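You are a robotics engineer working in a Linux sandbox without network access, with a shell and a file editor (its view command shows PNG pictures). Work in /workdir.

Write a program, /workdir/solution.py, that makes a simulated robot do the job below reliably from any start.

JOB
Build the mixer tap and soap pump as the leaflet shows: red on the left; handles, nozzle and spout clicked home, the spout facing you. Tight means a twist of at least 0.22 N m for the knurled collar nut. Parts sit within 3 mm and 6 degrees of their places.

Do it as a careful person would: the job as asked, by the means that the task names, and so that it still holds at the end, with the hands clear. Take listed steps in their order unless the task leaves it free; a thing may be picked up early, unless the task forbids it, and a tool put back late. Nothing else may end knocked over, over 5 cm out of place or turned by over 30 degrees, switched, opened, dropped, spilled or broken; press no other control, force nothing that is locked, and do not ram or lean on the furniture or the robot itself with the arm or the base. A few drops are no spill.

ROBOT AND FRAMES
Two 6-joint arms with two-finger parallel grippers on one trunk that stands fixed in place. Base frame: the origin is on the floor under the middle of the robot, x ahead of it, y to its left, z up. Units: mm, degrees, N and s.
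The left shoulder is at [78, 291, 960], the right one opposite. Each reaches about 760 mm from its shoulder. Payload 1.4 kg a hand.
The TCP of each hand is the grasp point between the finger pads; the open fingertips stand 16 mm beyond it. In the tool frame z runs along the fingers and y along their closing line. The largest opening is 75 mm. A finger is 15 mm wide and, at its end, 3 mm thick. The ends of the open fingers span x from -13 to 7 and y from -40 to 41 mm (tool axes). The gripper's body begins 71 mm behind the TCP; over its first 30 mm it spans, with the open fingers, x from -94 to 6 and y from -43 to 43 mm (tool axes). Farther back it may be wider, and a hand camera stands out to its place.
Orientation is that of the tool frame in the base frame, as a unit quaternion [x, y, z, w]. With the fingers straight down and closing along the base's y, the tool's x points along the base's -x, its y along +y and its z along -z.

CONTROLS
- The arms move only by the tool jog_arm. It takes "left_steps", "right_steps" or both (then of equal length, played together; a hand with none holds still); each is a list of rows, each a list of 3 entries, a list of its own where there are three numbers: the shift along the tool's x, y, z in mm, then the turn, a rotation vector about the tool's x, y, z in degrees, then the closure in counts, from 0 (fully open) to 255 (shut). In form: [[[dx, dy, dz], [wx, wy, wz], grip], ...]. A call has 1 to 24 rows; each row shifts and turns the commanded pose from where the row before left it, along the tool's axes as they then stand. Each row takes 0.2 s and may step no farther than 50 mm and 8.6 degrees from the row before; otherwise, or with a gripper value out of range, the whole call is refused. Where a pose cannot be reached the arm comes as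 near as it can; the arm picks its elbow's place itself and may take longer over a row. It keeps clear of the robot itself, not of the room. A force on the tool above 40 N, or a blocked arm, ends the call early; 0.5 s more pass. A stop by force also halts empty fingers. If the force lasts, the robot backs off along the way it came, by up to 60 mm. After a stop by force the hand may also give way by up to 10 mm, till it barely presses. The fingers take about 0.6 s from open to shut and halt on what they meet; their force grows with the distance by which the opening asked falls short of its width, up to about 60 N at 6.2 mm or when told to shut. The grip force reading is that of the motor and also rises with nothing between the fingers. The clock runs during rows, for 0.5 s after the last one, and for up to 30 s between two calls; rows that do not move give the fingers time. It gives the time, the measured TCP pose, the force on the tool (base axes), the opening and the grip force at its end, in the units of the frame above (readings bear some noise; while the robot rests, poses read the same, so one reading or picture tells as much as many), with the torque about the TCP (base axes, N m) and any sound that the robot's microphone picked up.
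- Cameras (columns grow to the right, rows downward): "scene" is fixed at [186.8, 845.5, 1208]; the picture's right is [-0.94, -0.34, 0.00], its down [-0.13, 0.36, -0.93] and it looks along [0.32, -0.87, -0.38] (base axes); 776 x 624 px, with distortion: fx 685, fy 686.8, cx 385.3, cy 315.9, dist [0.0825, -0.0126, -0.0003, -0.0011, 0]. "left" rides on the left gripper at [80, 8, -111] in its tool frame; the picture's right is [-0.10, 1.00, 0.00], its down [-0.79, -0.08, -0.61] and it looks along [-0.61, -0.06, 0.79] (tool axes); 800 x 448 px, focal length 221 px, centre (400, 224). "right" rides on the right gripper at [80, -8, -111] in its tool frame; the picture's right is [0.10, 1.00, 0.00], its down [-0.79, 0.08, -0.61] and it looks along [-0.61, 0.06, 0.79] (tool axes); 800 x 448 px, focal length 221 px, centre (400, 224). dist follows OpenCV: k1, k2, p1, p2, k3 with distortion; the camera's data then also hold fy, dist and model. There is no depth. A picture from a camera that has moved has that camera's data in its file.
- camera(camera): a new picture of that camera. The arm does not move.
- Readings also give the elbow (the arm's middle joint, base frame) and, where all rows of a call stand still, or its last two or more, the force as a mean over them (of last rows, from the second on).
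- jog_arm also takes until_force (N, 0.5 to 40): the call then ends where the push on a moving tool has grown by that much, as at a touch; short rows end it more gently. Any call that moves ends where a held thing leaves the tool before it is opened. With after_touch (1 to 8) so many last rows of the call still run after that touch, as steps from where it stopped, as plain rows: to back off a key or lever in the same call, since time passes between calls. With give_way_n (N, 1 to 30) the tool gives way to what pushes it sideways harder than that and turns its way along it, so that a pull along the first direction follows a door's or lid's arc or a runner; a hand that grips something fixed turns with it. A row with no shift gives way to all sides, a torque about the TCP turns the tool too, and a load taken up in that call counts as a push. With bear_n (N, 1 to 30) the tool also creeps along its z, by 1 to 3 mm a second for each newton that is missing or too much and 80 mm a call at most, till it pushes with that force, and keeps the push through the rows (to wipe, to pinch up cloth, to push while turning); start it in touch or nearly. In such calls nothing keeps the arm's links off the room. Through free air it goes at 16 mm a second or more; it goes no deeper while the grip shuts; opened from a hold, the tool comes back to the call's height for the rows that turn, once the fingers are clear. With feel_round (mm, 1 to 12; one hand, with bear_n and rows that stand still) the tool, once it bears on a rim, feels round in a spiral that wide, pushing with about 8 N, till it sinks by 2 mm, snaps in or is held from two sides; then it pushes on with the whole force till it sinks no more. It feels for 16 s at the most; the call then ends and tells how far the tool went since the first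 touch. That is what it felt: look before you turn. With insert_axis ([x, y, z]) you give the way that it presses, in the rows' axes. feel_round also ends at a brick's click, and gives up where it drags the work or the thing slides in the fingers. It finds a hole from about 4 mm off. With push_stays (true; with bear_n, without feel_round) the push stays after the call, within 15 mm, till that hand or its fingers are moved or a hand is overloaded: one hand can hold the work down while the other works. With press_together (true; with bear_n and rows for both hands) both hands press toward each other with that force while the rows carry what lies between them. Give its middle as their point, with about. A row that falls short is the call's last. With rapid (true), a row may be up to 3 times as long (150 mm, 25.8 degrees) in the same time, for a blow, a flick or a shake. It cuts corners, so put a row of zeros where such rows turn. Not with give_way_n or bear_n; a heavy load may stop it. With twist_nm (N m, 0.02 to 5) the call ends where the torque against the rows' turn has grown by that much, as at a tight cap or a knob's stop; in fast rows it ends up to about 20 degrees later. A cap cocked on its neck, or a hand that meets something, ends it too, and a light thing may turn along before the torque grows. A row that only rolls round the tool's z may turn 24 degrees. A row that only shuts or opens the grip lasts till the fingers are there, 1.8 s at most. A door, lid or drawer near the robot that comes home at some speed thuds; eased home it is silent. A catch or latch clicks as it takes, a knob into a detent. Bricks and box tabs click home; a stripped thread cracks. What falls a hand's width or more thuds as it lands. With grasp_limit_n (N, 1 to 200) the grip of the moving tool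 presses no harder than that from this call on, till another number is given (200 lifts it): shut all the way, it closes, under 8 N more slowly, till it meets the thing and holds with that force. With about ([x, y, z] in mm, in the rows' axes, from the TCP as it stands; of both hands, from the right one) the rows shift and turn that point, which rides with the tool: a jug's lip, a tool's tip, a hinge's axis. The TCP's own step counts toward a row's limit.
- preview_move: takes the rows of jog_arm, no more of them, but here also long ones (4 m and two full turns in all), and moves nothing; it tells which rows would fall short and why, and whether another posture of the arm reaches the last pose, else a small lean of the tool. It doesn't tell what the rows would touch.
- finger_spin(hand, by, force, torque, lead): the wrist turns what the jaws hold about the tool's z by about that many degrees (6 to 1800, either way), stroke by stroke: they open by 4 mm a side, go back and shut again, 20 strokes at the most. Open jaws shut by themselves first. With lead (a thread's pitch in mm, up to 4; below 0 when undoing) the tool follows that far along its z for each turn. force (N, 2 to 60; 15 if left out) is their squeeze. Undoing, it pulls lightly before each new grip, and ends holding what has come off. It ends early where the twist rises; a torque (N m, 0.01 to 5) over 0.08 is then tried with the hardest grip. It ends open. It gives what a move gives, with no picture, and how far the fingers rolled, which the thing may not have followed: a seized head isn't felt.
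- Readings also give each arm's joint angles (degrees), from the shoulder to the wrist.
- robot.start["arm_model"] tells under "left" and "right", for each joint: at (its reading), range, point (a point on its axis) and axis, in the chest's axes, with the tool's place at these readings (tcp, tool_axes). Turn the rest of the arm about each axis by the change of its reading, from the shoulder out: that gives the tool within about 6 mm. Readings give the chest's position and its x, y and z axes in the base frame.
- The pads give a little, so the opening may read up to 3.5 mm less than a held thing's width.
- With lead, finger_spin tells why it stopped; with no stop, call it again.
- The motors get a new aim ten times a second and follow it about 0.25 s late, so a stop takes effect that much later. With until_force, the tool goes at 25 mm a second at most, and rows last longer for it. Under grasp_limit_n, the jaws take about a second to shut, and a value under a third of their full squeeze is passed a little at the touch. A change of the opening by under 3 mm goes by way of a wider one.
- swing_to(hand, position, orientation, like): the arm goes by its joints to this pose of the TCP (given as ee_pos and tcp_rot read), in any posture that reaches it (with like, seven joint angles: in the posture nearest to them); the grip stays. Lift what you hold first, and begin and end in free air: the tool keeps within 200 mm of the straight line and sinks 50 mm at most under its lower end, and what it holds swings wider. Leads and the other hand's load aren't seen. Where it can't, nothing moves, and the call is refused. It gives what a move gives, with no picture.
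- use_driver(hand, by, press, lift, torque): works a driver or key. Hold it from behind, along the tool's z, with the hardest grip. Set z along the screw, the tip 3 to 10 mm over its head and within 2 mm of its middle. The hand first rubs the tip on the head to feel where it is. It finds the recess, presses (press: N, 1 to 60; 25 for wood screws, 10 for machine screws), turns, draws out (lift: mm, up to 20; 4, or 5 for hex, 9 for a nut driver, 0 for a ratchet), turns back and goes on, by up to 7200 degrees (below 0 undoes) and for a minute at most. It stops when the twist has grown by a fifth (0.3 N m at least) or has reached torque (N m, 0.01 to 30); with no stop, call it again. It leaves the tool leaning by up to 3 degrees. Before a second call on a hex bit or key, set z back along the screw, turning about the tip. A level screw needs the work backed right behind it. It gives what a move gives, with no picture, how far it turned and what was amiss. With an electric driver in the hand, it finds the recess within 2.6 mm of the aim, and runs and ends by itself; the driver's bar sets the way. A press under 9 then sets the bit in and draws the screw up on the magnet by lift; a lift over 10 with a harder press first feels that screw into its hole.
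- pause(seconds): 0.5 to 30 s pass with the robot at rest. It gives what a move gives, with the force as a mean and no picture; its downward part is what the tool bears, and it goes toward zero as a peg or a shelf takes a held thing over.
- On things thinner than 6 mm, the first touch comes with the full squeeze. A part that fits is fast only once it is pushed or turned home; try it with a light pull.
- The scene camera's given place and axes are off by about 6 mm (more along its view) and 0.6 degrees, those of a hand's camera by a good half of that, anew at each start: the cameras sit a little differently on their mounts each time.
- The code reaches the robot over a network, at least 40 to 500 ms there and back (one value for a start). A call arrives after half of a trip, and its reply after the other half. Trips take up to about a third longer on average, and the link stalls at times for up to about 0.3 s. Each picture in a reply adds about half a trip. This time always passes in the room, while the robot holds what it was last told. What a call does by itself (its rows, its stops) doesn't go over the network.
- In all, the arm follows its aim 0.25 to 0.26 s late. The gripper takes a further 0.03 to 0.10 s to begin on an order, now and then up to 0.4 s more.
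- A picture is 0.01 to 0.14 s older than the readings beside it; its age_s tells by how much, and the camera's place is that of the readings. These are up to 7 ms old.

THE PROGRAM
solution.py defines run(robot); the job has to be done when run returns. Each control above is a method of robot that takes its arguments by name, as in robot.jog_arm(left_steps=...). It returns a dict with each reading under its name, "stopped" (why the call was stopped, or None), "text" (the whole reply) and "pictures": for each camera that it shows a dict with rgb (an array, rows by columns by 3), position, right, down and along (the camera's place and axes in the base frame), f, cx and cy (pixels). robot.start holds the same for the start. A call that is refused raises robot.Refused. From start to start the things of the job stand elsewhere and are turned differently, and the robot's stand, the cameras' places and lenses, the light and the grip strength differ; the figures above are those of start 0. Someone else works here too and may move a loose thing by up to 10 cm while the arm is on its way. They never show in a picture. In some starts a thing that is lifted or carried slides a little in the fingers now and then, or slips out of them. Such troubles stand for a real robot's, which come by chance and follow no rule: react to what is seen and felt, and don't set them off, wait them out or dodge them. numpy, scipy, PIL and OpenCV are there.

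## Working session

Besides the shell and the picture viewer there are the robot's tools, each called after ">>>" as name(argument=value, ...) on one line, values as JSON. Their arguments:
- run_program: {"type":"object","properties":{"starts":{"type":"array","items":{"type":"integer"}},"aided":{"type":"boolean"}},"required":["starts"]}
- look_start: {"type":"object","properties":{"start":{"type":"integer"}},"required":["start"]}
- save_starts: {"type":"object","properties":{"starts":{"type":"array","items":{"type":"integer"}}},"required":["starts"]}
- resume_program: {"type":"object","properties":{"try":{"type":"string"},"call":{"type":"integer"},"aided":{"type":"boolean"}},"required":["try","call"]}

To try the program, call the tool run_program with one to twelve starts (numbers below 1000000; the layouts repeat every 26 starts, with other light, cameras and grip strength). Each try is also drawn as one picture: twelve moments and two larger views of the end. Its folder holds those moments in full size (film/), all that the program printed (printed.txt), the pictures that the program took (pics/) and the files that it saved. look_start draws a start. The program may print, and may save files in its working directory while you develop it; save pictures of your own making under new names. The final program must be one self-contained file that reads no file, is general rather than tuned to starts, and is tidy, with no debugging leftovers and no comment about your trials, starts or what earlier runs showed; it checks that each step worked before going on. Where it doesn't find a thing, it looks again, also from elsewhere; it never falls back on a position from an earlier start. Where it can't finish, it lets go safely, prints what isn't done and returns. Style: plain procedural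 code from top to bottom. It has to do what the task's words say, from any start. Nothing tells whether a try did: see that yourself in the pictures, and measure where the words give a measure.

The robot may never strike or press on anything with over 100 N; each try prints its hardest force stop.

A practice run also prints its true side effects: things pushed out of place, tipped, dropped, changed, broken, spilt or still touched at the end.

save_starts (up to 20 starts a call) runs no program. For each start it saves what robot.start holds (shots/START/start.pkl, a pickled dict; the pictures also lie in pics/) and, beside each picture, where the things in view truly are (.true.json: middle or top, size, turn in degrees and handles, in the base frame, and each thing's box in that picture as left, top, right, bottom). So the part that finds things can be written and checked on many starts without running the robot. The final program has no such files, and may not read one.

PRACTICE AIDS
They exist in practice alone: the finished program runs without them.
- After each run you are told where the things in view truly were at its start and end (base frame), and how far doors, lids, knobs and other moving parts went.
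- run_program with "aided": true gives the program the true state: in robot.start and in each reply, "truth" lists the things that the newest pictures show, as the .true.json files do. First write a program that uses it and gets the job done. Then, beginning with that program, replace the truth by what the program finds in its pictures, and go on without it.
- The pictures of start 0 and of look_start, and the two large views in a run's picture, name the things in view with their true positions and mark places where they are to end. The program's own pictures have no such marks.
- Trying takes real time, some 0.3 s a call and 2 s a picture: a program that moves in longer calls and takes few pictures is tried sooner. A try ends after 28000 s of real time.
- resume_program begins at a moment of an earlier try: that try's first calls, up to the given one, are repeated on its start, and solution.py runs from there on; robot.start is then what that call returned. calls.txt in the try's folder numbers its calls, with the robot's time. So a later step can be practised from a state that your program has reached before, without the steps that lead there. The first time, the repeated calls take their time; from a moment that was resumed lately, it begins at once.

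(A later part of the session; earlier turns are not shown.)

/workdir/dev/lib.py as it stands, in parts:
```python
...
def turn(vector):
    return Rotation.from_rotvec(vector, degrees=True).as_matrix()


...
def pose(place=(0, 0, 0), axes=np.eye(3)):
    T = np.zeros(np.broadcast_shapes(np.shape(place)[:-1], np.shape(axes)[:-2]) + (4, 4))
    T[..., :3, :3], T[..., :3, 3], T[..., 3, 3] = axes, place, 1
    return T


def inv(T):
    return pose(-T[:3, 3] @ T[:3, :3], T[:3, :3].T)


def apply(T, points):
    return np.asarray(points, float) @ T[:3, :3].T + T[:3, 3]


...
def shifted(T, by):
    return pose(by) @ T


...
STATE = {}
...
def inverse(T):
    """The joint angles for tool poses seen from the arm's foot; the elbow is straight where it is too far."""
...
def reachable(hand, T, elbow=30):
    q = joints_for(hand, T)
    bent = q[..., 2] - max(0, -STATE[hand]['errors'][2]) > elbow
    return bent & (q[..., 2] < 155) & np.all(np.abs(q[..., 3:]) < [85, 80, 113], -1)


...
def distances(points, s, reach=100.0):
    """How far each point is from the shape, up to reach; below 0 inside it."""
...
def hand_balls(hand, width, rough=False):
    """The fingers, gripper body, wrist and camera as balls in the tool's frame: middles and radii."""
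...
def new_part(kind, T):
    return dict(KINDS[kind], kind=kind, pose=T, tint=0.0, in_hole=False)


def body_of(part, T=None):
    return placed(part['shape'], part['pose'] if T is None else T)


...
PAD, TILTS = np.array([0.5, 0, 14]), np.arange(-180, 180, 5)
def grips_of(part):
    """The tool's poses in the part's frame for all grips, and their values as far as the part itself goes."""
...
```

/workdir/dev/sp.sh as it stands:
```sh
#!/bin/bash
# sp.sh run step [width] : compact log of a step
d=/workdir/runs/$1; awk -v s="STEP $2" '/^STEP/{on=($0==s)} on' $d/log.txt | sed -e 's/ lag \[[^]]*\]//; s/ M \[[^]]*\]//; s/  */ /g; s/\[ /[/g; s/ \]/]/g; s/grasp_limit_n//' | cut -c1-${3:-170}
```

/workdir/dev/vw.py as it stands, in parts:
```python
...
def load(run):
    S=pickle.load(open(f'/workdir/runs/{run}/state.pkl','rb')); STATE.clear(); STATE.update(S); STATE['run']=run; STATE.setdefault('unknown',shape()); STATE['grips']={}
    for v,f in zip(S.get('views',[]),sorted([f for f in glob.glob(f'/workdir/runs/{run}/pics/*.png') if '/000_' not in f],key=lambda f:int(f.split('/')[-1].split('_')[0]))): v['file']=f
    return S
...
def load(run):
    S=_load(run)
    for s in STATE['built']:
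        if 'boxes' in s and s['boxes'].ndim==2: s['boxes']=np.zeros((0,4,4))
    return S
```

```bash
cd /workdir/dev; cat src/g_find.py; cat src/b_tparts.py
```

```text
# ---------------------------------------------------------------- finding the parts

# What parts may lie on: two corners, the height, and how much brightness counts beside colour to tell them from it.
MAT, DECK = ((-270, -555), (260, 430), TABLE, 0.0), ((-58, -213), (58, 123), 0.0, 0.3)


def cells_of(surface, step):
    (x0, y0), (x1, y1), level, _ = surface
    xs, ys = np.arange(x0, x1 + 1, step), np.arange(y0, y1 + 1, step)
    return grid(xs, ys, [level]).reshape(len(xs), len(ys), 3)


def chroma(rgb):
    """How much redder and bluer than green pixels are, and how bright, as logarithms."""
    red, green, blue = np.moveaxis(np.log(rgb + np.float32(10)), -1, 0)
    return np.stack([red - green, blue - green, green], -1)


def screened(view, surface, clouds):
    """The view with the clouds masked and with its signs: 1 where something lies on the surface, -1 where it is bare."""
    above = [cloud for cloud in clouds if cloud[:, 2].max() > surface[2] + 1]
    colours = chroma(view['rgb']) * np.float32([1, 1, surface[3]])
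    view = masked(view, view['mask'] | stencil(view['camera'], above + view['other_arm'], 2))
    cells = cells_of(surface, 5)
    uv = project(view['camera'], cells)
    shown = ~pixel(view['mask'], uv)
    core = shown & np.all(np.abs(cells - cells.mean((0, 1))) <= np.ptp(cells, axis=(0, 1)) * 0.38, 2)
    view['signs'] = np.zeros(SIZE[::-1], np.float16)
    if core.sum() > 30:
        odd = np.linalg.norm(colours - np.median(pixel(colours, uv[core]), 0), axis=2) / 0.27
        bare = ndimage.binary_opening(shown & (pixel(odd, uv) < 0.4), np.ones((3, 3)))
        if bare.any():
            view['signs'][:] = np.clip(4 * odd - 2, -1, 1) * (stencil(view['camera'], [cells[bare]]) & ~view['mask'])
    return view


def nearness(view, points):
    """How much a view tells about each point: 1 at best, 0 where it is hidden or far."""
    far = np.linalg.norm(points - view['camera'][:3, 3], axis=-1)
    return np.minimum(1, (250 / far) ** 2) * (far < 480) * ~pixel(view['mask'], project(view['camera'], points))


def spots_on(surface, views):
    """The patches of a surface over which screened views show something, each as its cells with a margin."""
    cells = cells_of(surface, 3)
    taken = np.zeros(cells.shape[:2], bool)
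    for height in (6, 13, 21):
        points, total, weight = cells + Z * height, 0, 0.1
        for view in views:
            signs, share = pixel(view['signs'], project(view['camera'], points)), nearness(view, points)
            total, weight = total + share * signs, weight + share * (signs != 0)
        taken |= total > 0.4 * weight
    labels, count = ndimage.label(ndimage.binary_dilation(ndimage.binary_opening(taken, np.ones((3, 3))), iterations=2))
    return [cells[labels == label] for label in range(1, count + 1)]


def filling(view, part, T, shifts):
    """For each shift of the part: how well its silhouette is filled in a screened view, with bare ground round it."""
    inside = stencil(view['camera'], clouds_at(part, T))
    rim = (cv2.dilate(inside.astype(np.uint8), np.ones((9, 9))) > cv2.dilate(inside.astype(np.uint8), np.ones((3, 3))))
    middle = apply(T, part['middle'])
    offsets, score = project(view['camera'], middle + shifts) - project(view['camera'], middle), 0
    for region, sign in ((inside, 0.5), (rim, -0.5)):
        uv = cv2.findNonZero(region.astype(np.uint8))
        if uv is not None:
            uv = uv[np.arange(120) * 7919 % len(uv), 0]
            score = score + sign * pixel(view['signs'], uv + offsets[:, None]).mean(1, dtype=float)
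    return score


def colours_of(view, part, T):
    """The chroma of the pixels that show the part."""
    return chroma(view['rgb'][stencil(view['camera'], clouds_at(part, T)) & ~view['mask']])


def note_tint(view, part):
    """Keeps the clearest sign so far of the part's colour mark: above 0 for red, below 0 for blue."""
    colours = colours_of(view, part, part['pose'])
    if len(colours) > 150:
        red, blue = (colours[:, :2] - STATE[view['hand']]['cast']).T
        tint = np.mean((red > 0.3) & (red + blue > 0.25)) - 3 * np.mean((blue > 0.15) & (blue - red > 0.35))
        part['tint'] = max(part['tint'], tint, key=abs)


def note_cast(views):
    """Learns a camera's colour cast from the grey deck."""
    cells = grid([-45, 45], np.arange(-140, 121, 10), [0])
    greys = []
    for view in views:
        uv = project(view['camera'], cells)
        greys += list(chroma(pixel(view['rgb'], uv))[~pixel(view['mask'], uv) & ~hidden(cells, view['camera'][:3, 3], TAP)])
    STATE[views[0]['hand']]['cast'] = np.median(greys, 0)[:2]


def likeness(view, part, T):
    """How much a screened view looks like the part at this pose: by outline, silhouette, underside and metal."""
    score = match(view, body_of(part, T)) + 0.5 * np.sum(filling(view, part, T, np.zeros((1, 3))))
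    if T[2, 2] < -0.99:
        score += 0.3 * (match(view, placed(shape(rims=part['shape']['rims'][:1]), T)) - 0.35)
    colours = colours_of(view, part, T)
    if len(colours) and part['kind'] not in ('rack', 'spout'):
        brass = np.mean(colours[:, 0] - colours[:, 1] > 0.75)
        score -= max(0, 0.6 - 2 * brass) if part['brass'] else brass
    return score


def best_views(views, points, count=3):
    """The views that tell most about some points, and their shares."""
    shares = np.array([nearness(view, points).mean() for view in views])
    best = [i for i in np.argsort(-shares)[:count] if shares[i] > 0.05]
    return [views[i] for i in best], shares[best] / (shares[best].sum() + 0.08)


def identify(views, cells, kind, tumbled):
    """For each rest of a kind of part, the score and the part that best explain a spot in screened views."""
    middle, part, found = cells.mean(0), new_part(kind, None), []
    views, shares = best_views(views, cells + Z * 12)
    for axes in [axes for axes, _ in part['rests'] if views and (tumbled or axes[2, 2] > 0.999)]:
        starts = []
        for yaw in yaws_of(part, axes, 6 if kind in ('rack', 'spout') else 15):
            T = resting(part, turn(Z * yaw) @ axes, middle)
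            scores = shares @ [sweep(view, body_of(part, T), pose(cells - middle), 1.3, 4.0)
                               + 0.5 * filling(view, part, T, cells - middle) for view in views]
            starts.append((scores.max(), shifted(T, cells[scores.argmax()] - middle)))
        T = max(starts, key=lambda start: start[0])[1]
        T = refine(views, part['shape'], T, pose(apply(T, part['middle'])),
                   [0.01, 0.01, 8 if len(starts) > 1 else 0.01, 4, 4, 0.01], (3, 2.5, 2), spacing=1.5)[0]
        found.append((shares @ [likeness(view, part, T) for view in views], new_part(kind, T)))
    return found


def in_hole(views, kind, poses):
    """The score and the part that best fit the views among poses in a hole of the rack or of the tap."""
    part, cover = new_part(kind, poses[0]), joined(assembly(), *map(body_of, loose('rack')))
    top = np.vstack(clouds_at(part, poses[0]))[:, 2].max()
    views, shares = best_views(views, poses[0][:3, 3] * [1, 1, 0] + np.outer([(top + poses[0][2, 3]) / 2, top], Z), 5)
    shifts, options = pose(grid(*[np.arange(-3, 3.1, 1.5)] * 2, [0])), []
    for T in poses:
        shown = shares * [len(edge_samples(view, body_of(part, T), cover, 3.0)[0]) for view in views]
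        scores = np.array([sweep(view, body_of(part, T), shifts, 0.7, 3.0, cover).max() for view in views])
        options.append((shown @ (scores - 0.15), 1.5 * shown @ scores / (shown.sum() + 2), T))
    _, score, T = max(options, key=lambda option: option[0])
    return score, dict(part, pose=T, in_hole=True)


def loose(kind):
    return [part for part in STATE['loose'] if part['kind'] == kind]


def lacking(kind):
    """How many parts of a kind are neither built in nor known to lie somewhere."""
    return KINDS[kind]['count'] - sum(part['kind'] == kind for part in STATE['loose'] + STATE['built'])


def forget(part, near):
    STATE['loose'] = [other for other in STATE['loose'] if other is not part]
    STATE['hint'] = near


def hunches(views, kinds, tumbled, seat):
    """What the views show where no known thing is: scores and parts, the best first."""
    room, found = things(), []
    rivals = [kind for kind, k in KINDS.items() if loose('rack') and kind not in kinds + ['rack'] and not k['berth']
              and (loose(kind) or lacking(kind))]
    largest = 4000 if 'rack' in kinds or 'spout' in kinds and tumbled else 900
    for surface in (MAT, DECK) if tumbled else (MAT,):
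        clear = [screened(view, surface, clouds_of(room)) for view in views]
        for cells in spots_on(surface, clear):
            if (1500 if 'rack' in kinds else 0) < len(cells) < largest:
                wanted = sum([identify(clear, cells, kind, tumbled) for kind in kinds], [])
                if any(score > 0.33 for score, _ in wanted):
                    others = sum([identify(clear, cells, kind, False) for kind in rivals], [])
                    score, part = max(wanted + others, key=lambda hunch: hunch[0])
                    if distances(np.vstack(clouds_at(part, part['pose'])), room).min() > -6:
                        found.append((score, part))
                        say('   hunch', len(cells), middle_of(found[-1][1]), *['%s/%.0f %.2f' % (p['kind'], np.degrees(np.arccos(np.clip(p['pose'][2, 2], -1, 1))), s) for s, p in sorted(wanted + others, key=lambda f: -f[0])[:3]])  #D
    for kind in kinds:
        for rack in loose('rack') if KINDS[kind]['berth'] else ():
            yaws = yaws_of(KINDS[kind], np.eye(3), 4)
            found.append(in_hole(views, kind, rack['pose'] @ pose(KINDS[kind]['berth'], spin(Z, yaws))))
            say('   berth', kind, round(found[-1][0], 2), heading_of(found[-1][1]['pose'][:3, 0]))  #D
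        if seat is not None:
            found.append(in_hole(views, kind, seat))
            say('   seat', kind, round(found[-1][0], 2), found[-1][1]['pose'][2, 3])  #D
    return sorted([hunch for hunch in found if hunch[0] > 0.33], key=lambda hunch: -hunch[0])


def look_at(point, views=()):
    """A picture of a point by the hand that gets the best sight of it, from another side than the views; or None."""
    room, options = things(), []
    earlier = np.array([-Z] + [unit(view['camera'][:3, 3] - point) for view in views if nearness(view, point) > 0.4])
    around = point + np.vstack([grid([-14, 14], [-14, 14], [0]), Z * 8])
    for hand, side in SIDE.items():
        for off, tilt, far in grid([-85, -55, -28, 0, 28, 55, 85], [0, 15, 30, 45], [180, 220, 270, 340]):
            heading = outward(hand, point) + off
            axes, sight = aim(heading, tilt), aim(heading, tilt + 14)[:, 2]
            T = pose(point - far * sight - axes @ STATE[hand]['mount'][:3, 3], axes)
            novelty = min(np.degrees(np.arccos(min(1, np.max(earlier @ -sight)))), 30)
            if T[2, 3] > TABLE + 75 and reachable(hand, T, 36):
                options.append((novelty / 3 - far / 20 - tilt / 8 - abs(off) / 25 + side * point[1] / 80, hand, T))
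    best = (-np.inf, None, None)
    for score, hand, T in sorted(options, key=lambda option: -option[0]):
        if score > best[0] and clearance(hand, [T], 75, joined(room, STATE['unknown'])) > 28:
            score -= 14 * np.mean(hidden(around, (T @ STATE[hand]['mount'])[:3, 3], room))
            best = max(best, (score, hand, T), key=lambda option: option[0])
    _, hand, T = best
    if hand is None:
        return None
    go_home(OTHER[hand])
    travel(hand, T, width=75, grip=0, still=2)
    return look(hand)


def unseen_place(views, tried):
    """The place on the table or the deck round which most is left to be seen, near the last hint; or None."""
    cells = np.vstack([cells_of(surface, 30)[1:].reshape(-1, 3) for surface in (MAT, DECK)]) + Z * 12
    cells, room = cells[(cells[:, 0] < 215) & (cells[:, 1] < 400)], things()
    cells = cells[~hidden(cells, Z * 1e5, room)]
    seen = sum(nearness(view, cells) * ~hidden(cells, view['camera'][:3, 3], room) for view in views)
    seen = seen + sum(np.linalg.norm(cells - point, axis=1) < 40 for point in tried)
    cells = cells[np.broadcast_to(seen, len(cells)) < 0.6]
    worth = 1 / (1 + np.sum((cells - STATE['hint'])[:, :2] ** 2, 1) / 100 ** 2)
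    return cells[np.argmax(worth ** 0.5 * ((np.linalg.norm(cells[:, None] - cells, axis=2) < 100) @ worth))] if len(cells) else None


def room_for(kind, poses):
    """The room that a part may take up at any of these poses, however it is turned about the upright."""
    points = np.vstack(KINDS[kind]['clouds'])
    radius = np.hypot(points[:, 0], points[:, 1]).max()
    return rod([poses[0][:3, 3], poses[-1][:3, 3] + Z * points[:, 2].max()], [radius, radius])


def unknown_room(kinds, seat):
    """Where tall things that have not been found yet may stand."""
    if lacking('rack'):
        return box((-200, -600, TABLE), (200, 400, 160))
    berths = [room_for(kind, [loose('rack')[0]['pose'] @ pose(k['berth'])]) for kind, k in KINDS.items()
              if k['berth'] and lacking(kind)]
    return joined(*berths, *[room_for(kind, seat) for kind in kinds if seat is not None])


def remember(part, views):
    STATE['loose'].append(part)
    for view in best_views(views, middle_of(part)[None])[0] if part['count'] > 1 else ():
        note_tint(view, part)
    say('FOUND', part['kind'], part['pose'][:3, 3], 'tilt %.0f yaw %.0f tint %.2f' % (np.degrees(np.arccos(np.clip(part['pose'][2, 2], -1, 1))), heading_of(part['pose'][:3, 0]), part['tint']))  #D


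def search(kinds, views=(), tumbled=True, seat=None):
    """Looks round until no part of these kinds is lacking or everything has been seen. Gives the views.

    A hunch is looked at closely, up to twice, unless it is plain. A faint one is taken when nothing better turns up.
    """
    views, tried = list(views), []
    for _ in range(40):
        kinds = [kind for kind in kinds if lacking(kind)]
        target, faint, known, STATE['unknown'] = None, [], len(STATE['loose']), unknown_room(kinds, seat)
        for score, part in hunches(views, kinds, tumbled, seat) if views and kinds else ():
            middle = middle_of(part)
            looks = min(2, sum(np.linalg.norm((point - middle)[:2]) < 45 for point in tried))
            plain = (0.6, 0.5, 0.45) if part['in_hole'] else (9, 0.7, 0.55) if tumbled else (0.62, 0.55, 0.5)
            twins = [other for other in loose(part['kind']) if np.linalg.norm(middle_of(other) - middle) < 130]
            if not lacking(part['kind']):
                if part['kind'] not in kinds and score > 0.7 and len(twins) == 1:
                    twins[0]['pose'] = part['pose']
            elif score > plain[looks]:
                remember(part, views)
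            elif part['kind'] in kinds and looks == 2:
                faint.append(part)
            elif part['kind'] in kinds and target is None:
                target = middle
        if len(STATE['loose']) > known:
            continue
        target = unseen_place(views, tried) if target is None and kinds else target
        if target is not None:
            say('LOOK', kinds, target)  #D
            tried.append(target)
            views += filter(None, [look_at(target, views)])
        elif faint:
            remember(faint[0], views)
        else:
            break
    return views


def locate(view, part, span):
    """Fits the pose of a loose part near where it is thought to be. Forgets a part that is not there."""
    T, steps, frame = part['pose'], np.arange(-span, span + 0.1), pose(middle_of(part))
    fixed = [body_of(rack) for rack in loose('rack')] + [assembly(), FURNITURE]
    cover = joined(*fixed) if part['in_hole'] else joined(*fixed[-2:])
    yaws = np.arange(-12, 13, 3) if len(yaws_of(part, T, 15)) > 1 else [0]
    sixes = grid([0], [0], yaws, steps, steps, [0])
    scores = sweep(view, body_of(part), motions_in(frame, sixes), 1.0, 1.5, cover) - 0.002 * np.linalg.norm(sixes, axis=1)
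    start = motions_in(frame, sixes[[scores.argmax()]])[0] @ T
    spread = [0.002, 0.002, 20 if len(yaws) > 1 else 0.002, 20, 20, 0.02]
    T = refine([view], part['shape'], start, frame, spread, (3, 2.5, 2, 2), cover, 1.0, expected=T)[0]
    score = match(view, body_of(part, T), cover)
    say('   locate', part['kind'], gap(frame, T @ inv(part['pose']) @ frame)[2:5], round(score, 2))  #D
    if score < 0.22:
        forget(part, frame[:3, 3])
        raise Unfinished(f"the {part['kind']} was not where it had been")
    if part['count'] > 1:
        sighted = dict(part, pose=T)
        note_tint(view, sighted)
        part['tint'] = sighted['tint']
    return T


# ---------------------------------------------------------------- the parts

CARTRIDGE = turned([(11.9, 0), (11.9, 23), (7.2, 23), (7.2, 38), (4.2, 38), (4.2, 51)],
                   [(11.9, 0), (11.9, 4), (11.9, 23), (7.2, 23), (7.2, 30), (7.2, 35.5), (7.2, 37.7), (4.0, 51)])
NUT = turned([(21.2, 0), (21.2, 13.3), (20.3, 14.2)],
             [(16.3, 0), (21.2, 0.3), (21.2, 13.3), (20.3, 14.2), (7.8, 14.2)])
SHROUD = turned([(24.4, 0), (24.4, 18.1), (17.3, 23.5), (8, 25.2)],
                [(22, 0), (24.4, 0), (24.4, 18.1), (17.3, 23.5), (8, 25.2)])
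RING = turned([(21.1, 0), (21.1, 11.2), (19.7, 13.1)],
              [(17.6, 0), (21.1, 0), (21.1, 11.2), (19.7, 13.1), (10.6, 13.1)])
BUSH = turned([(12.2, 0), (12.2, 26), (17, 26), (17, 35)], [(10, 0), (12.2, 0.7), (17, 26), (17, 35), (11.1, 35)])
SPOKE = rod([[x, 0, 16.8] for x in (11.8, 24.1, 27, 30.8, 32.7)], [4.7, 3.8, 6.1, 6.1, 3.3])
HANDLE = joined(turned([(11.8, 0), (11.8, 24.5), (10.4, 27.1)],
                       [(4.8, 0), (11.8, 0), (11.8, 24.5), (10.4, 27.1), (7.7, 27.5)]),
                *[placed(SPOKE, pose(axes=turn(Z * angle))) for angle in (0, 90, 180, 270)])
NOZZLE = joined(turned([(12.5, 0), (12.5, 21.7), (10.7, 24.1)], [(4.8, 0), (12.5, 0), (12.5, 21.7), (10.7, 24.1)]),
                rod([[12.5, 0, 18.4], [47, 0, 18.4], [53, 0, 12.6]], [3, 3, 3]))
FLANGE = turned([(11.5, 0), (11.5, 22.8), (19.9, 22.8), (19.9, 29.4), (14.5, 29.4), (14.5, 44)],
                [(11.5, 0.5), (19.9, 22.8), (19.9, 29.4), (14.5, 31.6), (14.5, 44), (9.8, 44)])
PUMP = turned([(3.6, 0), (3.6, 12), (8, 17), (8, 52.6), (12.6, 52.6), (12.6, 63.4), (6.4, 63.4), (6.4, 67.9),
               (4.2, 67.9), (4.2, 79)], [(12.6, 52.6), (12.6, 63.4), (6.4, 64.5), (6.4, 67.9), (4.2, 79)])
ARCH = [[55.4 * (1 - np.cos(a)), 0, 151 + 55.4 * np.sin(a)] for a in np.radians(np.arange(0, 181, 15))]
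SPOUT = joined(turned([(9.5, 0), (9.5, 45), (12.3, 45), (12.3, 47.5)], [(9.5, 0), (12.3, 45), (12.3, 47.5)]),
               rod([[0, 0, 47.5], *ARCH, [110.8, 0, 140]], [8.9] * 15),
               placed(turned([(9.8, 126), (9.8, 140)], [(9.8, 126), (9.8, 140)]), pose(X * 110.8)))
RACK = joined(block((-98, -28, 8), (-42, 28, 30.8)), block((-28, -28, 8), (28, 28, 61)),
              block((46, -28, 8), (102, 28, 50.6)), box((-102, -32, 0), (106, 32, 8)), box((-15, -56, 0), (15, 56, 4)))

ANY = np.arange(0, 360, 10)


def hold(height, width, sides=ANY, ahead=0, play=18, merit=0):
    """Where the pads can grip a part: how high, how far ahead of its axis, from which headings, with what play."""
    return dict(height=height, width=width, sides=sides, ahead=ahead, play=play, merit=merit)


def kind_of(s, middle, holds, rests, count=1, period=10, brass=False, lift=35, steepest=50, berth=None):
    """What is known of a kind of part.

    The first hold is the one that leaves the part free to go into its seat, at a tilt of up to steepest.
    A rest is a way in which it can lie on the table (a turn from upright) and how far it may lean and still
    fall that way. It looks the same after a turn by period. Its berth is its place in the rack.
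    """
    return dict(shape=s, clouds=clouds_of(s), middle=Z * middle, holds=holds, count=count, period=period, brass=brass,
                rests=[(turn(vector), slack) for vector, slack in rests], lift=lift, steepest=steepest, berth=berth)


FLAT_RESTS = [(Y * 0, 40), (Y * 90, 10), (Y * 180, 0)]
KINDS = {
    'cartridge': kind_of(CARTRIDGE, 14, [hold(35.5, 14.4), hold(12, 23.8, merit=-4)],
                         [(Y * 0, 20), (Y * 90, 20)], count=2, brass=True),
    'nut': kind_of(NUT, 7, [hold(9.5, 42.4), hold(4.7, 42.4)], FLAT_RESTS, count=2, brass=True),
    'shroud': kind_of(SHROUD, 16, [hold(11.5, 48.8)], FLAT_RESTS, count=2),
    'ring': kind_of(RING, 7, [hold(9.5, 42.2), hold(3.6, 42.2)], FLAT_RESTS),
    'bush': kind_of(BUSH, 22, [hold(33, 34), hold(10, 24.4, merit=-2)], [(Y * 0, 20), (Y * 80, 30), (Y * 180, 0)]),
    'handle': kind_of(HANDLE, 17, [hold(16.5, 65.4, ANY[::9]), hold(16.8, 12.2, ANY[::9], 28.5, 10, -6),
                                   hold(16.8, 12.2, ANY[::9], -28.5, 10, -6)],
                      [(Y * 0, 85), (Y * 180, 0), ((X + Y) * 29, 0), ((X + Y) * 97, 0)], count=2, period=90),
    'nozzle': kind_of(NOZZLE, 13, [hold(12.5, 25), hold(5, 25, merit=-3)],
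                      [(Y * 0, 30), ((90, 9, -9), 20), ((-90, 9, 9), 20), (Y * 180, 0)], period=360),
    'flange': kind_of(FLANGE, 26, [hold(39.5, 29), hold(10, 23, merit=-2)],
                      [(Y * 0, 10), (Y * 68.5, 20), (Y * 115, 10), (Y * 180, 0)], steepest=60, berth=(-70, 0, 8)),
    'pump': kind_of(PUMP, 45, [hold(60.5, 25.2)], [(Y * 82, 20)], lift=70, steepest=65, berth=(0, 0, 8)),
    'spout': kind_of(SPOUT, 97, [hold(97, 17.8, play=26)], [(X * 90, 10), (X * -90, 10)],
                     period=360, lift=62, steepest=70, berth=(74, 0, 6)),
    'rack': kind_of(RACK, 20, [], [(Y * 0, 0)], period=360),
}


def new_part(kind, T):
    return dict(KINDS[kind], kind=kind, pose=T, tint=0.0, in_hole=False)


def body_of(part, T=None):
    return placed(part['shape'], part['pose'] if T is None else T)


def clouds_at(part, T):
    return [apply(T, cloud) for cloud in part['clouds']]


def middle_of(part):
    return apply(part['pose'], part['middle'])


def resting(part, axes, spot):
    """The pose with these axes at which the part's middle is over a spot and its lowest point is level with it."""
    lowest = np.min(np.vstack(part['clouds']) @ axes[2])
    return pose(np.r_[spot[:2] - axes[:2] @ part['middle'], spot[2] - lowest], axes)


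def yaws_of(part, axes, step):
    """The turns about the upright that make the part look different when it lies with these axes."""
    period = part['period'] if abs(axes[2, 2]) > 0.999 else 360
    return np.arange(0, period, step) if period > 10 else np.zeros(1)
```

```bash
cd /workdir/dev; F='tap (left|right)|travel|: (7|25)\}'; ./sp.sh 025_start3 spout 130 | grep -v -E "$F" | head -120 | cut -c1-120 | awk 'NR<75 || /BASE/'; ./sp.sh 025_start3 spout 130 | grep -E 'BASE|MISHAP'
```

```text
STEP spout
PLAN spout right False [-27.61 -290.36 -59.01] -> [-27.61 -290.36 -59.01] hold 0 tilt 35 headings [-40, 60] lean 0
 669 l 1535.1 [-300.3 365.2 204.2] h21 t15.8 F [-0.8, -0.7, -1.6] w 75.0 0.1 
 670 r 1539.9 [4.6 -318.3 100.6] h-40 t15.0 F [2.44, -0.26, -0.1] w 44.4 0.1 
 locate spout [-0.02 4.06 -3.32] 0.63
 672 r 1543.1 [-28.4 -288.5 101.6] h-40 t34.8 F [0.9, -0.2, 0.1] w 44.4 0.1 
 673 r 1545.5 [-29.1 -288.9 80.4] h-40 t35.2 F [0.57, 0.13, 0.39] w 44.4 0.0 
 locate spout [-3.11 1.92 -1.54] 0.48
 675 r 1548.4 [-29.1 -287.8 51.4] h-43 t35.0 F [0.17, -0.22, 0.41] w 44.4 0.0 
 678 r 1554.3 [-27.9 -287.4 51.1] h-44 t34.9 F [-1.16, -0.45, 0.36] w 17.4 54.8 {'': 200} 
 679 r 1558.8 [-27.3 -297.8 52.1] h60 t35.4 F [-0.77, 1.83, -1.07] w 17.4 54.9 
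 680 r 1560.5 [-26.3 -299.5 52.3] h59 t35.3 F [0.38, 0.3, -0.11] w 31.6 0.0 
 681 r 1562.7 [-24.2 -300.2 80.2] h60 t35.4 F [0.06, 0.27, -0.6] w 31.6 0.0 
PLAN spout right True [-24.09 -293.38 -57.39] -> [0. 0. 33.5] hold 0 tilt 60 headings [-30, 90] lean 0
 682 r 1568.2 [-43. -283.3 173.9] h-30 t40.2 F [0.41, 0.03, 0.16] w 44.3 0.0 
 locate spout [14.6 6.06 2.14] 0.37
 684 r 1571.7 [-31.4 -287.6 97.9] h-16 t59.7 F [-2.9, 1.0, -0.1] w 44.3 0.0 
 685 r 1574.1 [-29.1 -288. 78.6] h-15 t60.3 F [-0.3, 0.42, 0.42] w 44.3 0.2 
 locate spout [-0.77 7.81 -1.] 0.34
 687 r 1577.1 [-29.7 -287.1 47.3] h-16 t60.1 F [0.16, 0.11, 0.74] w 44.3 0.1 
 690 r 1583.0 [-29.5 -288. 46.9] h-17 t60.0 F [0.04, -0.27, 0.22] w 17.2 54.7 {'': 200} 
 691 r 1585.4 [-35.2 -289.3 102.] h-17 t58.3 F [0.4, -0.5, -2.2] w 17.1 54.8 
 692 r 1586.5 [-34.6 -288.9 110.2] h-16 t58.4 F [0.9, 0.2, -2.5] w 17.1 55.0 
 693 r 1591.2 [2.7 -11.8 204.4] h89 t59.1 F [-3.1, -1.7, -2.7] w 17.1 54.3 
 watch 0.8 [-275.73 -6.42 178.91]
 694 l 1595.6 [-181.6 92.6 175.3] h49 t50.2 F [-0.46, 0.5, -0.03] w 0.3 37.7 
 695 r 1597.9 [3.2 -12.1 192.7] h89 t59.0 F [2.18, 0.51, -1.24] w 17.1 55.3 
 held [-0.14 0.91 -0.22 -1.42 -0.75 -1.03] [0.35 0.31] at [7.41 -7.31 86.54] [-1.82 1.87]
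 miss [1.86 1.83 -0.56 -7.41 7.31 7.24]
 698 r 1602.3 [-0.8 -7.7 186.7] h90 t60.8 F [0.86, 0.32, -1.54] w 17.1 55.2 
 held [-0.07 0.05 -11.78 -1.4 -0.74 -3.99] [0.47 0.53] at [0.44 -1.09 76.68] [-0.05 0.28]
 miss [0.28 0.08 -11.74 -0.44 1.09 -2.62]
 701 r 1607.1 [-24.2 -15.5 181.6] h-258 t61.8 F [0.47, -0.43, 1.74] w 17.1 55.0 
 held [0.17 -0.62 -0.42 -3.31 -0.2 -1.88] [0.41 0.34] at [-24.2 -8.86 71.76] [0.27 -1.43]
 miss [-1.05 -0.09 -0.05 24.43 7.39 -6.27]
 704 r 1611.6 [-24.9 -16. 178.2] h-258 t60.2 F [-1.03, -0.3, -0.23] w 17.1 54.9 
 held [0.05 -0.39 -0.36 -1.14 -0.08 0.9] [0.43 0.41] at [-24.52 -9.91 67.6] [-0.32 -0.04]
 miss [0.21 0.41 -0.35 24.55 9.61 -12.27]
 707 r 1616.0 [-24.9 -16.9 174.7] h-258 t59.8 F [-0.75, -0.3, -1.8] w 17.1 55.3 
 held [0.18 -0.3 0.05 -0.97 -0.04 0.92] [0.42 0.35] at [-24.55 -11.1 64.31] [-0.29 0.43]
 miss [0.61 0.45 -0.43 24.44 10.78 -15.58]
 710 r 1620.5 [-27.4 -17.3 176.5] h-258 t60.3 F [-0.86, -0.23, -1.95] w 17.1 55.0 
 held [0.16 0.11 0.52 -0.4 -0. 0.4] [0.39 0.36] at [-28.32 -11.65 66.17] [-0.06 0.47]
 miss [0.38 0.15 0.1 28.26 11.24 -13.4]
 713 r 1625.0 [-26.8 -16.2 178.] h-258 t61.0 F [-1.17, -0.61, -1.87] w 17.1 55.6 
 held [0.03 0.02 0.56 0. -0.04 0.22] [0.39 0.4] at [-28.3 -8.64 67.55] [0.13 -0.53]
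 miss [-0.54 -0.11 -0.11 28.33 8.64 -11.89]
 716 r 1629.6 [-26.7 -17.5 177.8] h-257 t60.5 F [-0.67, -0.34, -1.47] w 17.1 55.6 
 held [0.04 -0.1 0.59 -0.49 0.03 0.33] [0.36 0.37] at [-26.39 -10.43 67.84] [-0.22 0.08]
 miss [0.14 0.25 0.23 26.41 10.23 -11.68]
 719 r 1633.7 [-27.3 -17.2 174.2] h-258 t60.4 F [0.08, 0.14, -2.13] w 17.1 55.2 
 720 r 1635.7 [-27.3 -17.2 169.2] h-258 t60.5 F [2.23, 0.52, -1.67] w 17.1 54.5 
 721 r 1638.0 [-27.3 -17.8 162.9] h-257 t60.5 F [2.51, 0.67, -1.84] w 17.1 54.9 
 722 r 1640.2 [-26.7 -17.3 156.9] h-258 t60.5 F [2.08, 0.2, -1.56] w 17.1 55.0 
 723 r 1642.6 [-27.3 -17.5 150.3] h-258 t60.5 F [2.52, 0.37, -1.71] w 17.1 54.9 
 724 r 1644.7 [-26.4 -17.1 147.3] h-258 t60.6 F [-0.01, -0.09, -1.82] w 17.1 55.0 
 725 r 1646.7 [-26.5 -17.1 141.6] h-258 t60.5 F [1.74, -0.23, -1.27] w 17.1 54.9 
 726 r 1648.6 [-27.3 -17.3 139.4] h-258 t60.5 F [1.49, 0.04, -1.72] w 17.1 54.8 
 BASE 29.3 []
 727 r 1651.3 [-28.3 -16.6 178.] h-258 t60.6 F [-1.4, -0.1, -1.8] w 17.1 54.7 
 728 r 1654.0 [-19.1 -14.3 187.1] h-259 t59.3 F [-0.83, -0.36, -1.57] w 17.1 54.8 
 held [0.12 0.16 -0.36 1.08 0.13 -0.11] [0.45 0.41] at [-14.71 -9.1 76.55] [-2.49 0.73]
 miss [0.71 2.49 -1.06 14.71 9.1 -2.75]
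 731 r 1658.5 [-26.6 -16.5 178.2] h-258 t60.3 F [0.21, -0.11, -1.88] w 17.1 55.6 
 held [0.26 -0.32 0.22 -0.34 0.03 0.21] [0.43 0.36] at [-28.39 -10.41 67.75] [0.06 0.38]
 miss [0.51 0.1 -0.1 28.14 10.47 -11.64]
 734 r 1662.9 [-25.5 -16.9 177.4] h-258 t61.0 F [-0.57, -0.43, -1.59] w 17.1 54.8 
 held [-0.16 0.24 -0. -1.39 -0.12 0.4] [0.4 0.36] at [-25.47 -9.8 66.87] [-0.06 -0.19]
 miss [-0.32 -0.08 0.32 25.99 8.67 -12.71]
 737 r 1667.4 [-24.7 -16.4 179.8] h-258 t60.6 F [-0.22, -0.48, -1.6] w 17.1 55.3 
 held [0. -0.46 0.42 0.16 0.05 -0.26] [0.41 0.36] at [-26.19 -9.27 69.17] [-0.12 -0.4]
 miss [-0.1 0.18 -0.49 26.06 9.9 -9.93]
 740 r 1671.9 [-27.2 -16.9 176.9] h-258 t60.5 F [0.07, 0.43, -1.72] w 17.1 55.0 
 held [-0.06 -0.16 0.16 -0.34 -0.09 -0.16] [0.37 0.38] at [-28.87 -10.4 66.] [0.42 0.02]
 BASE 30.0 []
 BASE 29.3 []
 BASE 30.0 []
 BASE 29.9 []
 BASE 29.9 []
 BASE 30.1 []
 BASE 30.0 []
MISHAP the spout did not go in 901
MISHAP a spout was not found 997
```

View /workdir/runs/025_start3/film.png

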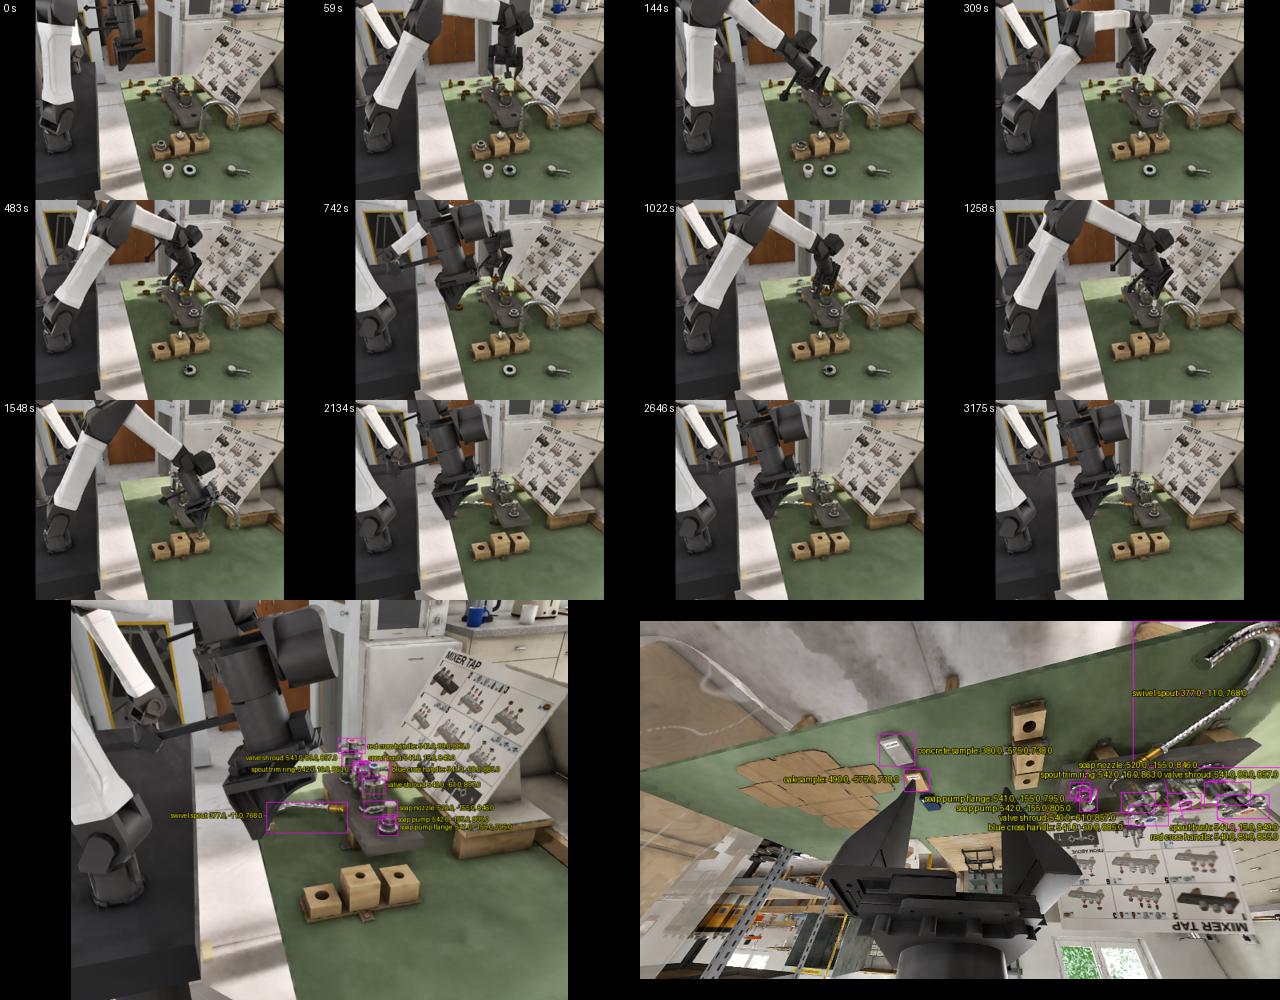

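```bash
cd /workdir/dev; sed -n '/^def forward/,$p' src/a_geometry.py; cat > w1.py <<'E'
import pickle,sys
from lib import *
np.set_printoptions(linewidth=200,precision=1,suppress=True)
for s in (3,11):
    S=pickle.load(open(f'/workdir/runs/025_start{s}/state.pkl','rb')); STATE.clear(); STATE.update(S); STATE['grips']={}
    for l in S['log']:
        if l['call'] in ((698,701,704) if s==3 else (732,735)): print(l['call'],l['right_joint angles'],inverse(inv(STATE['right']['stand'])@l['command']),l['text'][:0], [x for x in l['text'].split('\n') if 'reach' in x][:1])
    p=new_part('spout',pose((0,0,33.5),turn(Z*180))); G,V=grips_of(p)
    print('heading  ',np.arange(30,121,10))
    for t in range(30,86,5):
        i=list(TILTS).index(t); row=''
        for h in range(30,121,10):
            g=p['pose']@G[0,i,((h-180)%360)//10]
            balls,radii=hand_balls('right',23); c=(distances(apply(g,balls),body_of(p),65.)-radii)[radii>0].min()
            row+=' %4.0f%s%s'%(c,'r' if reachable('right',g,33) else '-','R' if reachable('right',shifted(g,Z*67),33) else '-')
        print(t,row)
E
python3 w1.py
```

```text
def forward(joints):
    """The tool's pose, seen from the arm's foot, for yaw, three pitches, side bend and roll."""
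    A = turn(Z * joints[0])
    place = A @ [20, 0, 0]
    for pitch, link in ((joints[1], Z * UPPER_ARM), (joints[2] - 90, FOREARM), (joints[3] - 90, -Z * WRIST)):
        A = A @ turn(Y * pitch)
        place = place + A @ link
    A = A @ turn(X * joints[4]) @ turn(Z * joints[5])
    return pose(place - A @ TOOL, A @ DOWN)


def inverse(T):
    """The joint angles for tool poses seen from the arm's foot; the elbow is straight where it is too far."""
    wrist = T[..., :3, 3] + T[..., :3, :3] @ (TOOL * [-1, 0, -1])
    yaw = heading_of(wrist)
    A = spin(-Z, yaw) @ T[..., :3, :3] @ DOWN
    pitch, roll = np.arctan2(A[..., 0, 2], A[..., 2, 2]), np.arctan2(A[..., 1, 0], A[..., 1, 1])
    bend = -np.arcsin(np.clip(A[..., 1, 2], -1, 1))
    x = np.hypot(wrist[..., 0], wrist[..., 1]) + WRIST * np.sin(pitch) - 20
    z = wrist[..., 2] + WRIST * np.cos(pitch)
    a, b = UPPER_ARM, np.linalg.norm(FOREARM)
    elbow = np.arccos(np.clip((x * x + z * z - a * a - b * b) / (2 * a * b), -1, 1))
    shoulder = np.arctan2(x, z) - np.arctan2(b * np.sin(elbow), a + b * np.cos(elbow))
    elbow = elbow + np.arctan2(FOREARM[2], FOREARM[0])
    return np.degrees(np.stack([np.radians(yaw), shoulder, elbow, pitch - shoulder - elbow + np.pi, bend, roll], -1))


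def true_pose(hand, joints, errors=None):
    """Where the tool really is in the tap's frame at these joint readings."""
    arm = STATE[hand]
    errors = arm['errors'] if errors is None else errors
    return arm['foot'] @ nudge(errors[6:12]) @ forward(joints + errors[:6]) @ nudge(errors[12:])


def joints_for(hand, T):
    arm = STATE[hand]
    errors = arm['errors']
    return inverse(inv(arm['foot'] @ nudge(errors[6:12])) @ T @ inv(nudge(errors[12:]))) - errors[:6]


def reachable(hand, T, elbow=30):
    q = joints_for(hand, T)
    bent = q[..., 2] - max(0, -STATE[hand]['errors'][2]) > elbow
    return bent & (q[..., 2] < 155) & np.all(np.abs(q[..., 3:]) < [85, 80, 113], -1)


def outward(hand, place):
    """The heading from the arm's foot to a place."""
    return heading_of(np.asarray(place)[..., :2] - STATE[hand]['foot'][:2, 3])
698 [20.0, 50.7, 0.0, 45.4, 51.8, 33.2, -50.1] [19.8 50.9 46.3 51.3 58.5 49.5]  []
701 [19.2, 64.9, 0.0, 17.7, 83.3, 27.1, -71.7] [19.1 67.4 14.5 86.  63.6 71.9]  []
704 [19.5, 65.5, 0.0, 16.5, 84.2, 28.7, -71.8] [19.3 67.5 14.5 86.  62.8 71.9]  []
heading   [ 30  40  50  60  70  80  90 100 110 120]
30    -4--   -8--  -13--  -10--   -7--  -10--  -11--   -8--   -8--   -7--
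35    -6r-   -9r-  -13r-   -7r-  -10--  -10--   -8--   -8--   -4--   -1--
40    -7rR   -8rR   -8rR   -8r-   -8r-   -8r-   -5--   -2--    2--    7--
45    -7rR  -11rR   -8rR   -9rR   -8rR   -4r-   -1--    5--    9--   10--
50    -8rR  -12rR  -13rR  -10rR   -5rR    1rR    7r-   10--   10--   10--
55    -9rR   -9rR   -9rR   -6rR    1rR    8rR   10r-   10--   10--   10--
60   -10rR   -8rR   -7rR    0rR    8rR   10rR   10rR   10--   10--   10--
65    -9rR  -13rR   -2rR    6rR   10rR   10rR   10rR   10--   10--   10--
70    -9rR   -6rR    3rR   10rR   10rR   10rR   10rR   10r-   10--   10--
75   -11rR   -3rR    9rR   10rR   10rR   10rR   10rR   10r-   10--   10--
80    -8rR    3rR   10rR   10rR   10rR   10rR   10rR   10--   10--   10--
85    -7rR    8rR   10rR   10rR   10rR   10rR   10rR   10--   10--   10--
732 [11.8, 43.9, 0.0, 49.9, 64.8, 39.5, -71.2] [11.8 44.2 50.2 65.3 52.5 70.9]  []
735 [11.3, 56.5, 0.0, 27.3, 74.7, 37.9, -85.0] [11.2 63.6 13.9 95.6 53.9 85. ]  []
heading   [ 30  40  50  60  70  80  90 100 110 120]
30    -4rR   -8rR  -13rR  -10rR   -7r-  -10r-  -11r-   -8--   -8--   -7--
35    -6rR   -9rR  -13rR   -7rR  -10rR  -10r-   -8r-   -8--   -4--   -1--
40    -7rR   -8rR   -8rR   -8rR   -8rR   -8rR   -5r-   -2--    2--    7--
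45    -7rR  -11rR   -8rR   -9rR   -8rR   -4rR   -1r-    5--    9--   10--
50    -8rR  -12rR  -13rR  -10rR   -5rR    1rR    7rR   10r-   10--   10--
55    -9rR   -9rR   -9rR   -6rR    1rR    8rR   10rR   10r-   10--   10--
60   -10rR   -8rR   -7rR    0rR    8rR   10rR   10rR   10r-   10--   10--
65    -9rR  -13rR   -2rR    6rR   10rR   10rR   10rR   10r-   10--   10--
70    -9rR   -6rR    3rR   10rR   10rR   10rR   10rR   10r-   10--   10--
75   -11rR   -3rR    9rR   10rR   10rR   10rR   10rR   10--   10--   10--
80    -8rR    3rR   10rR   10rR   10rR   10rR   10rR   10--   10--   10--
85    -7rR    8rR   10rR   10rR   10rR   10rR   10--   10--   10--   10--
```

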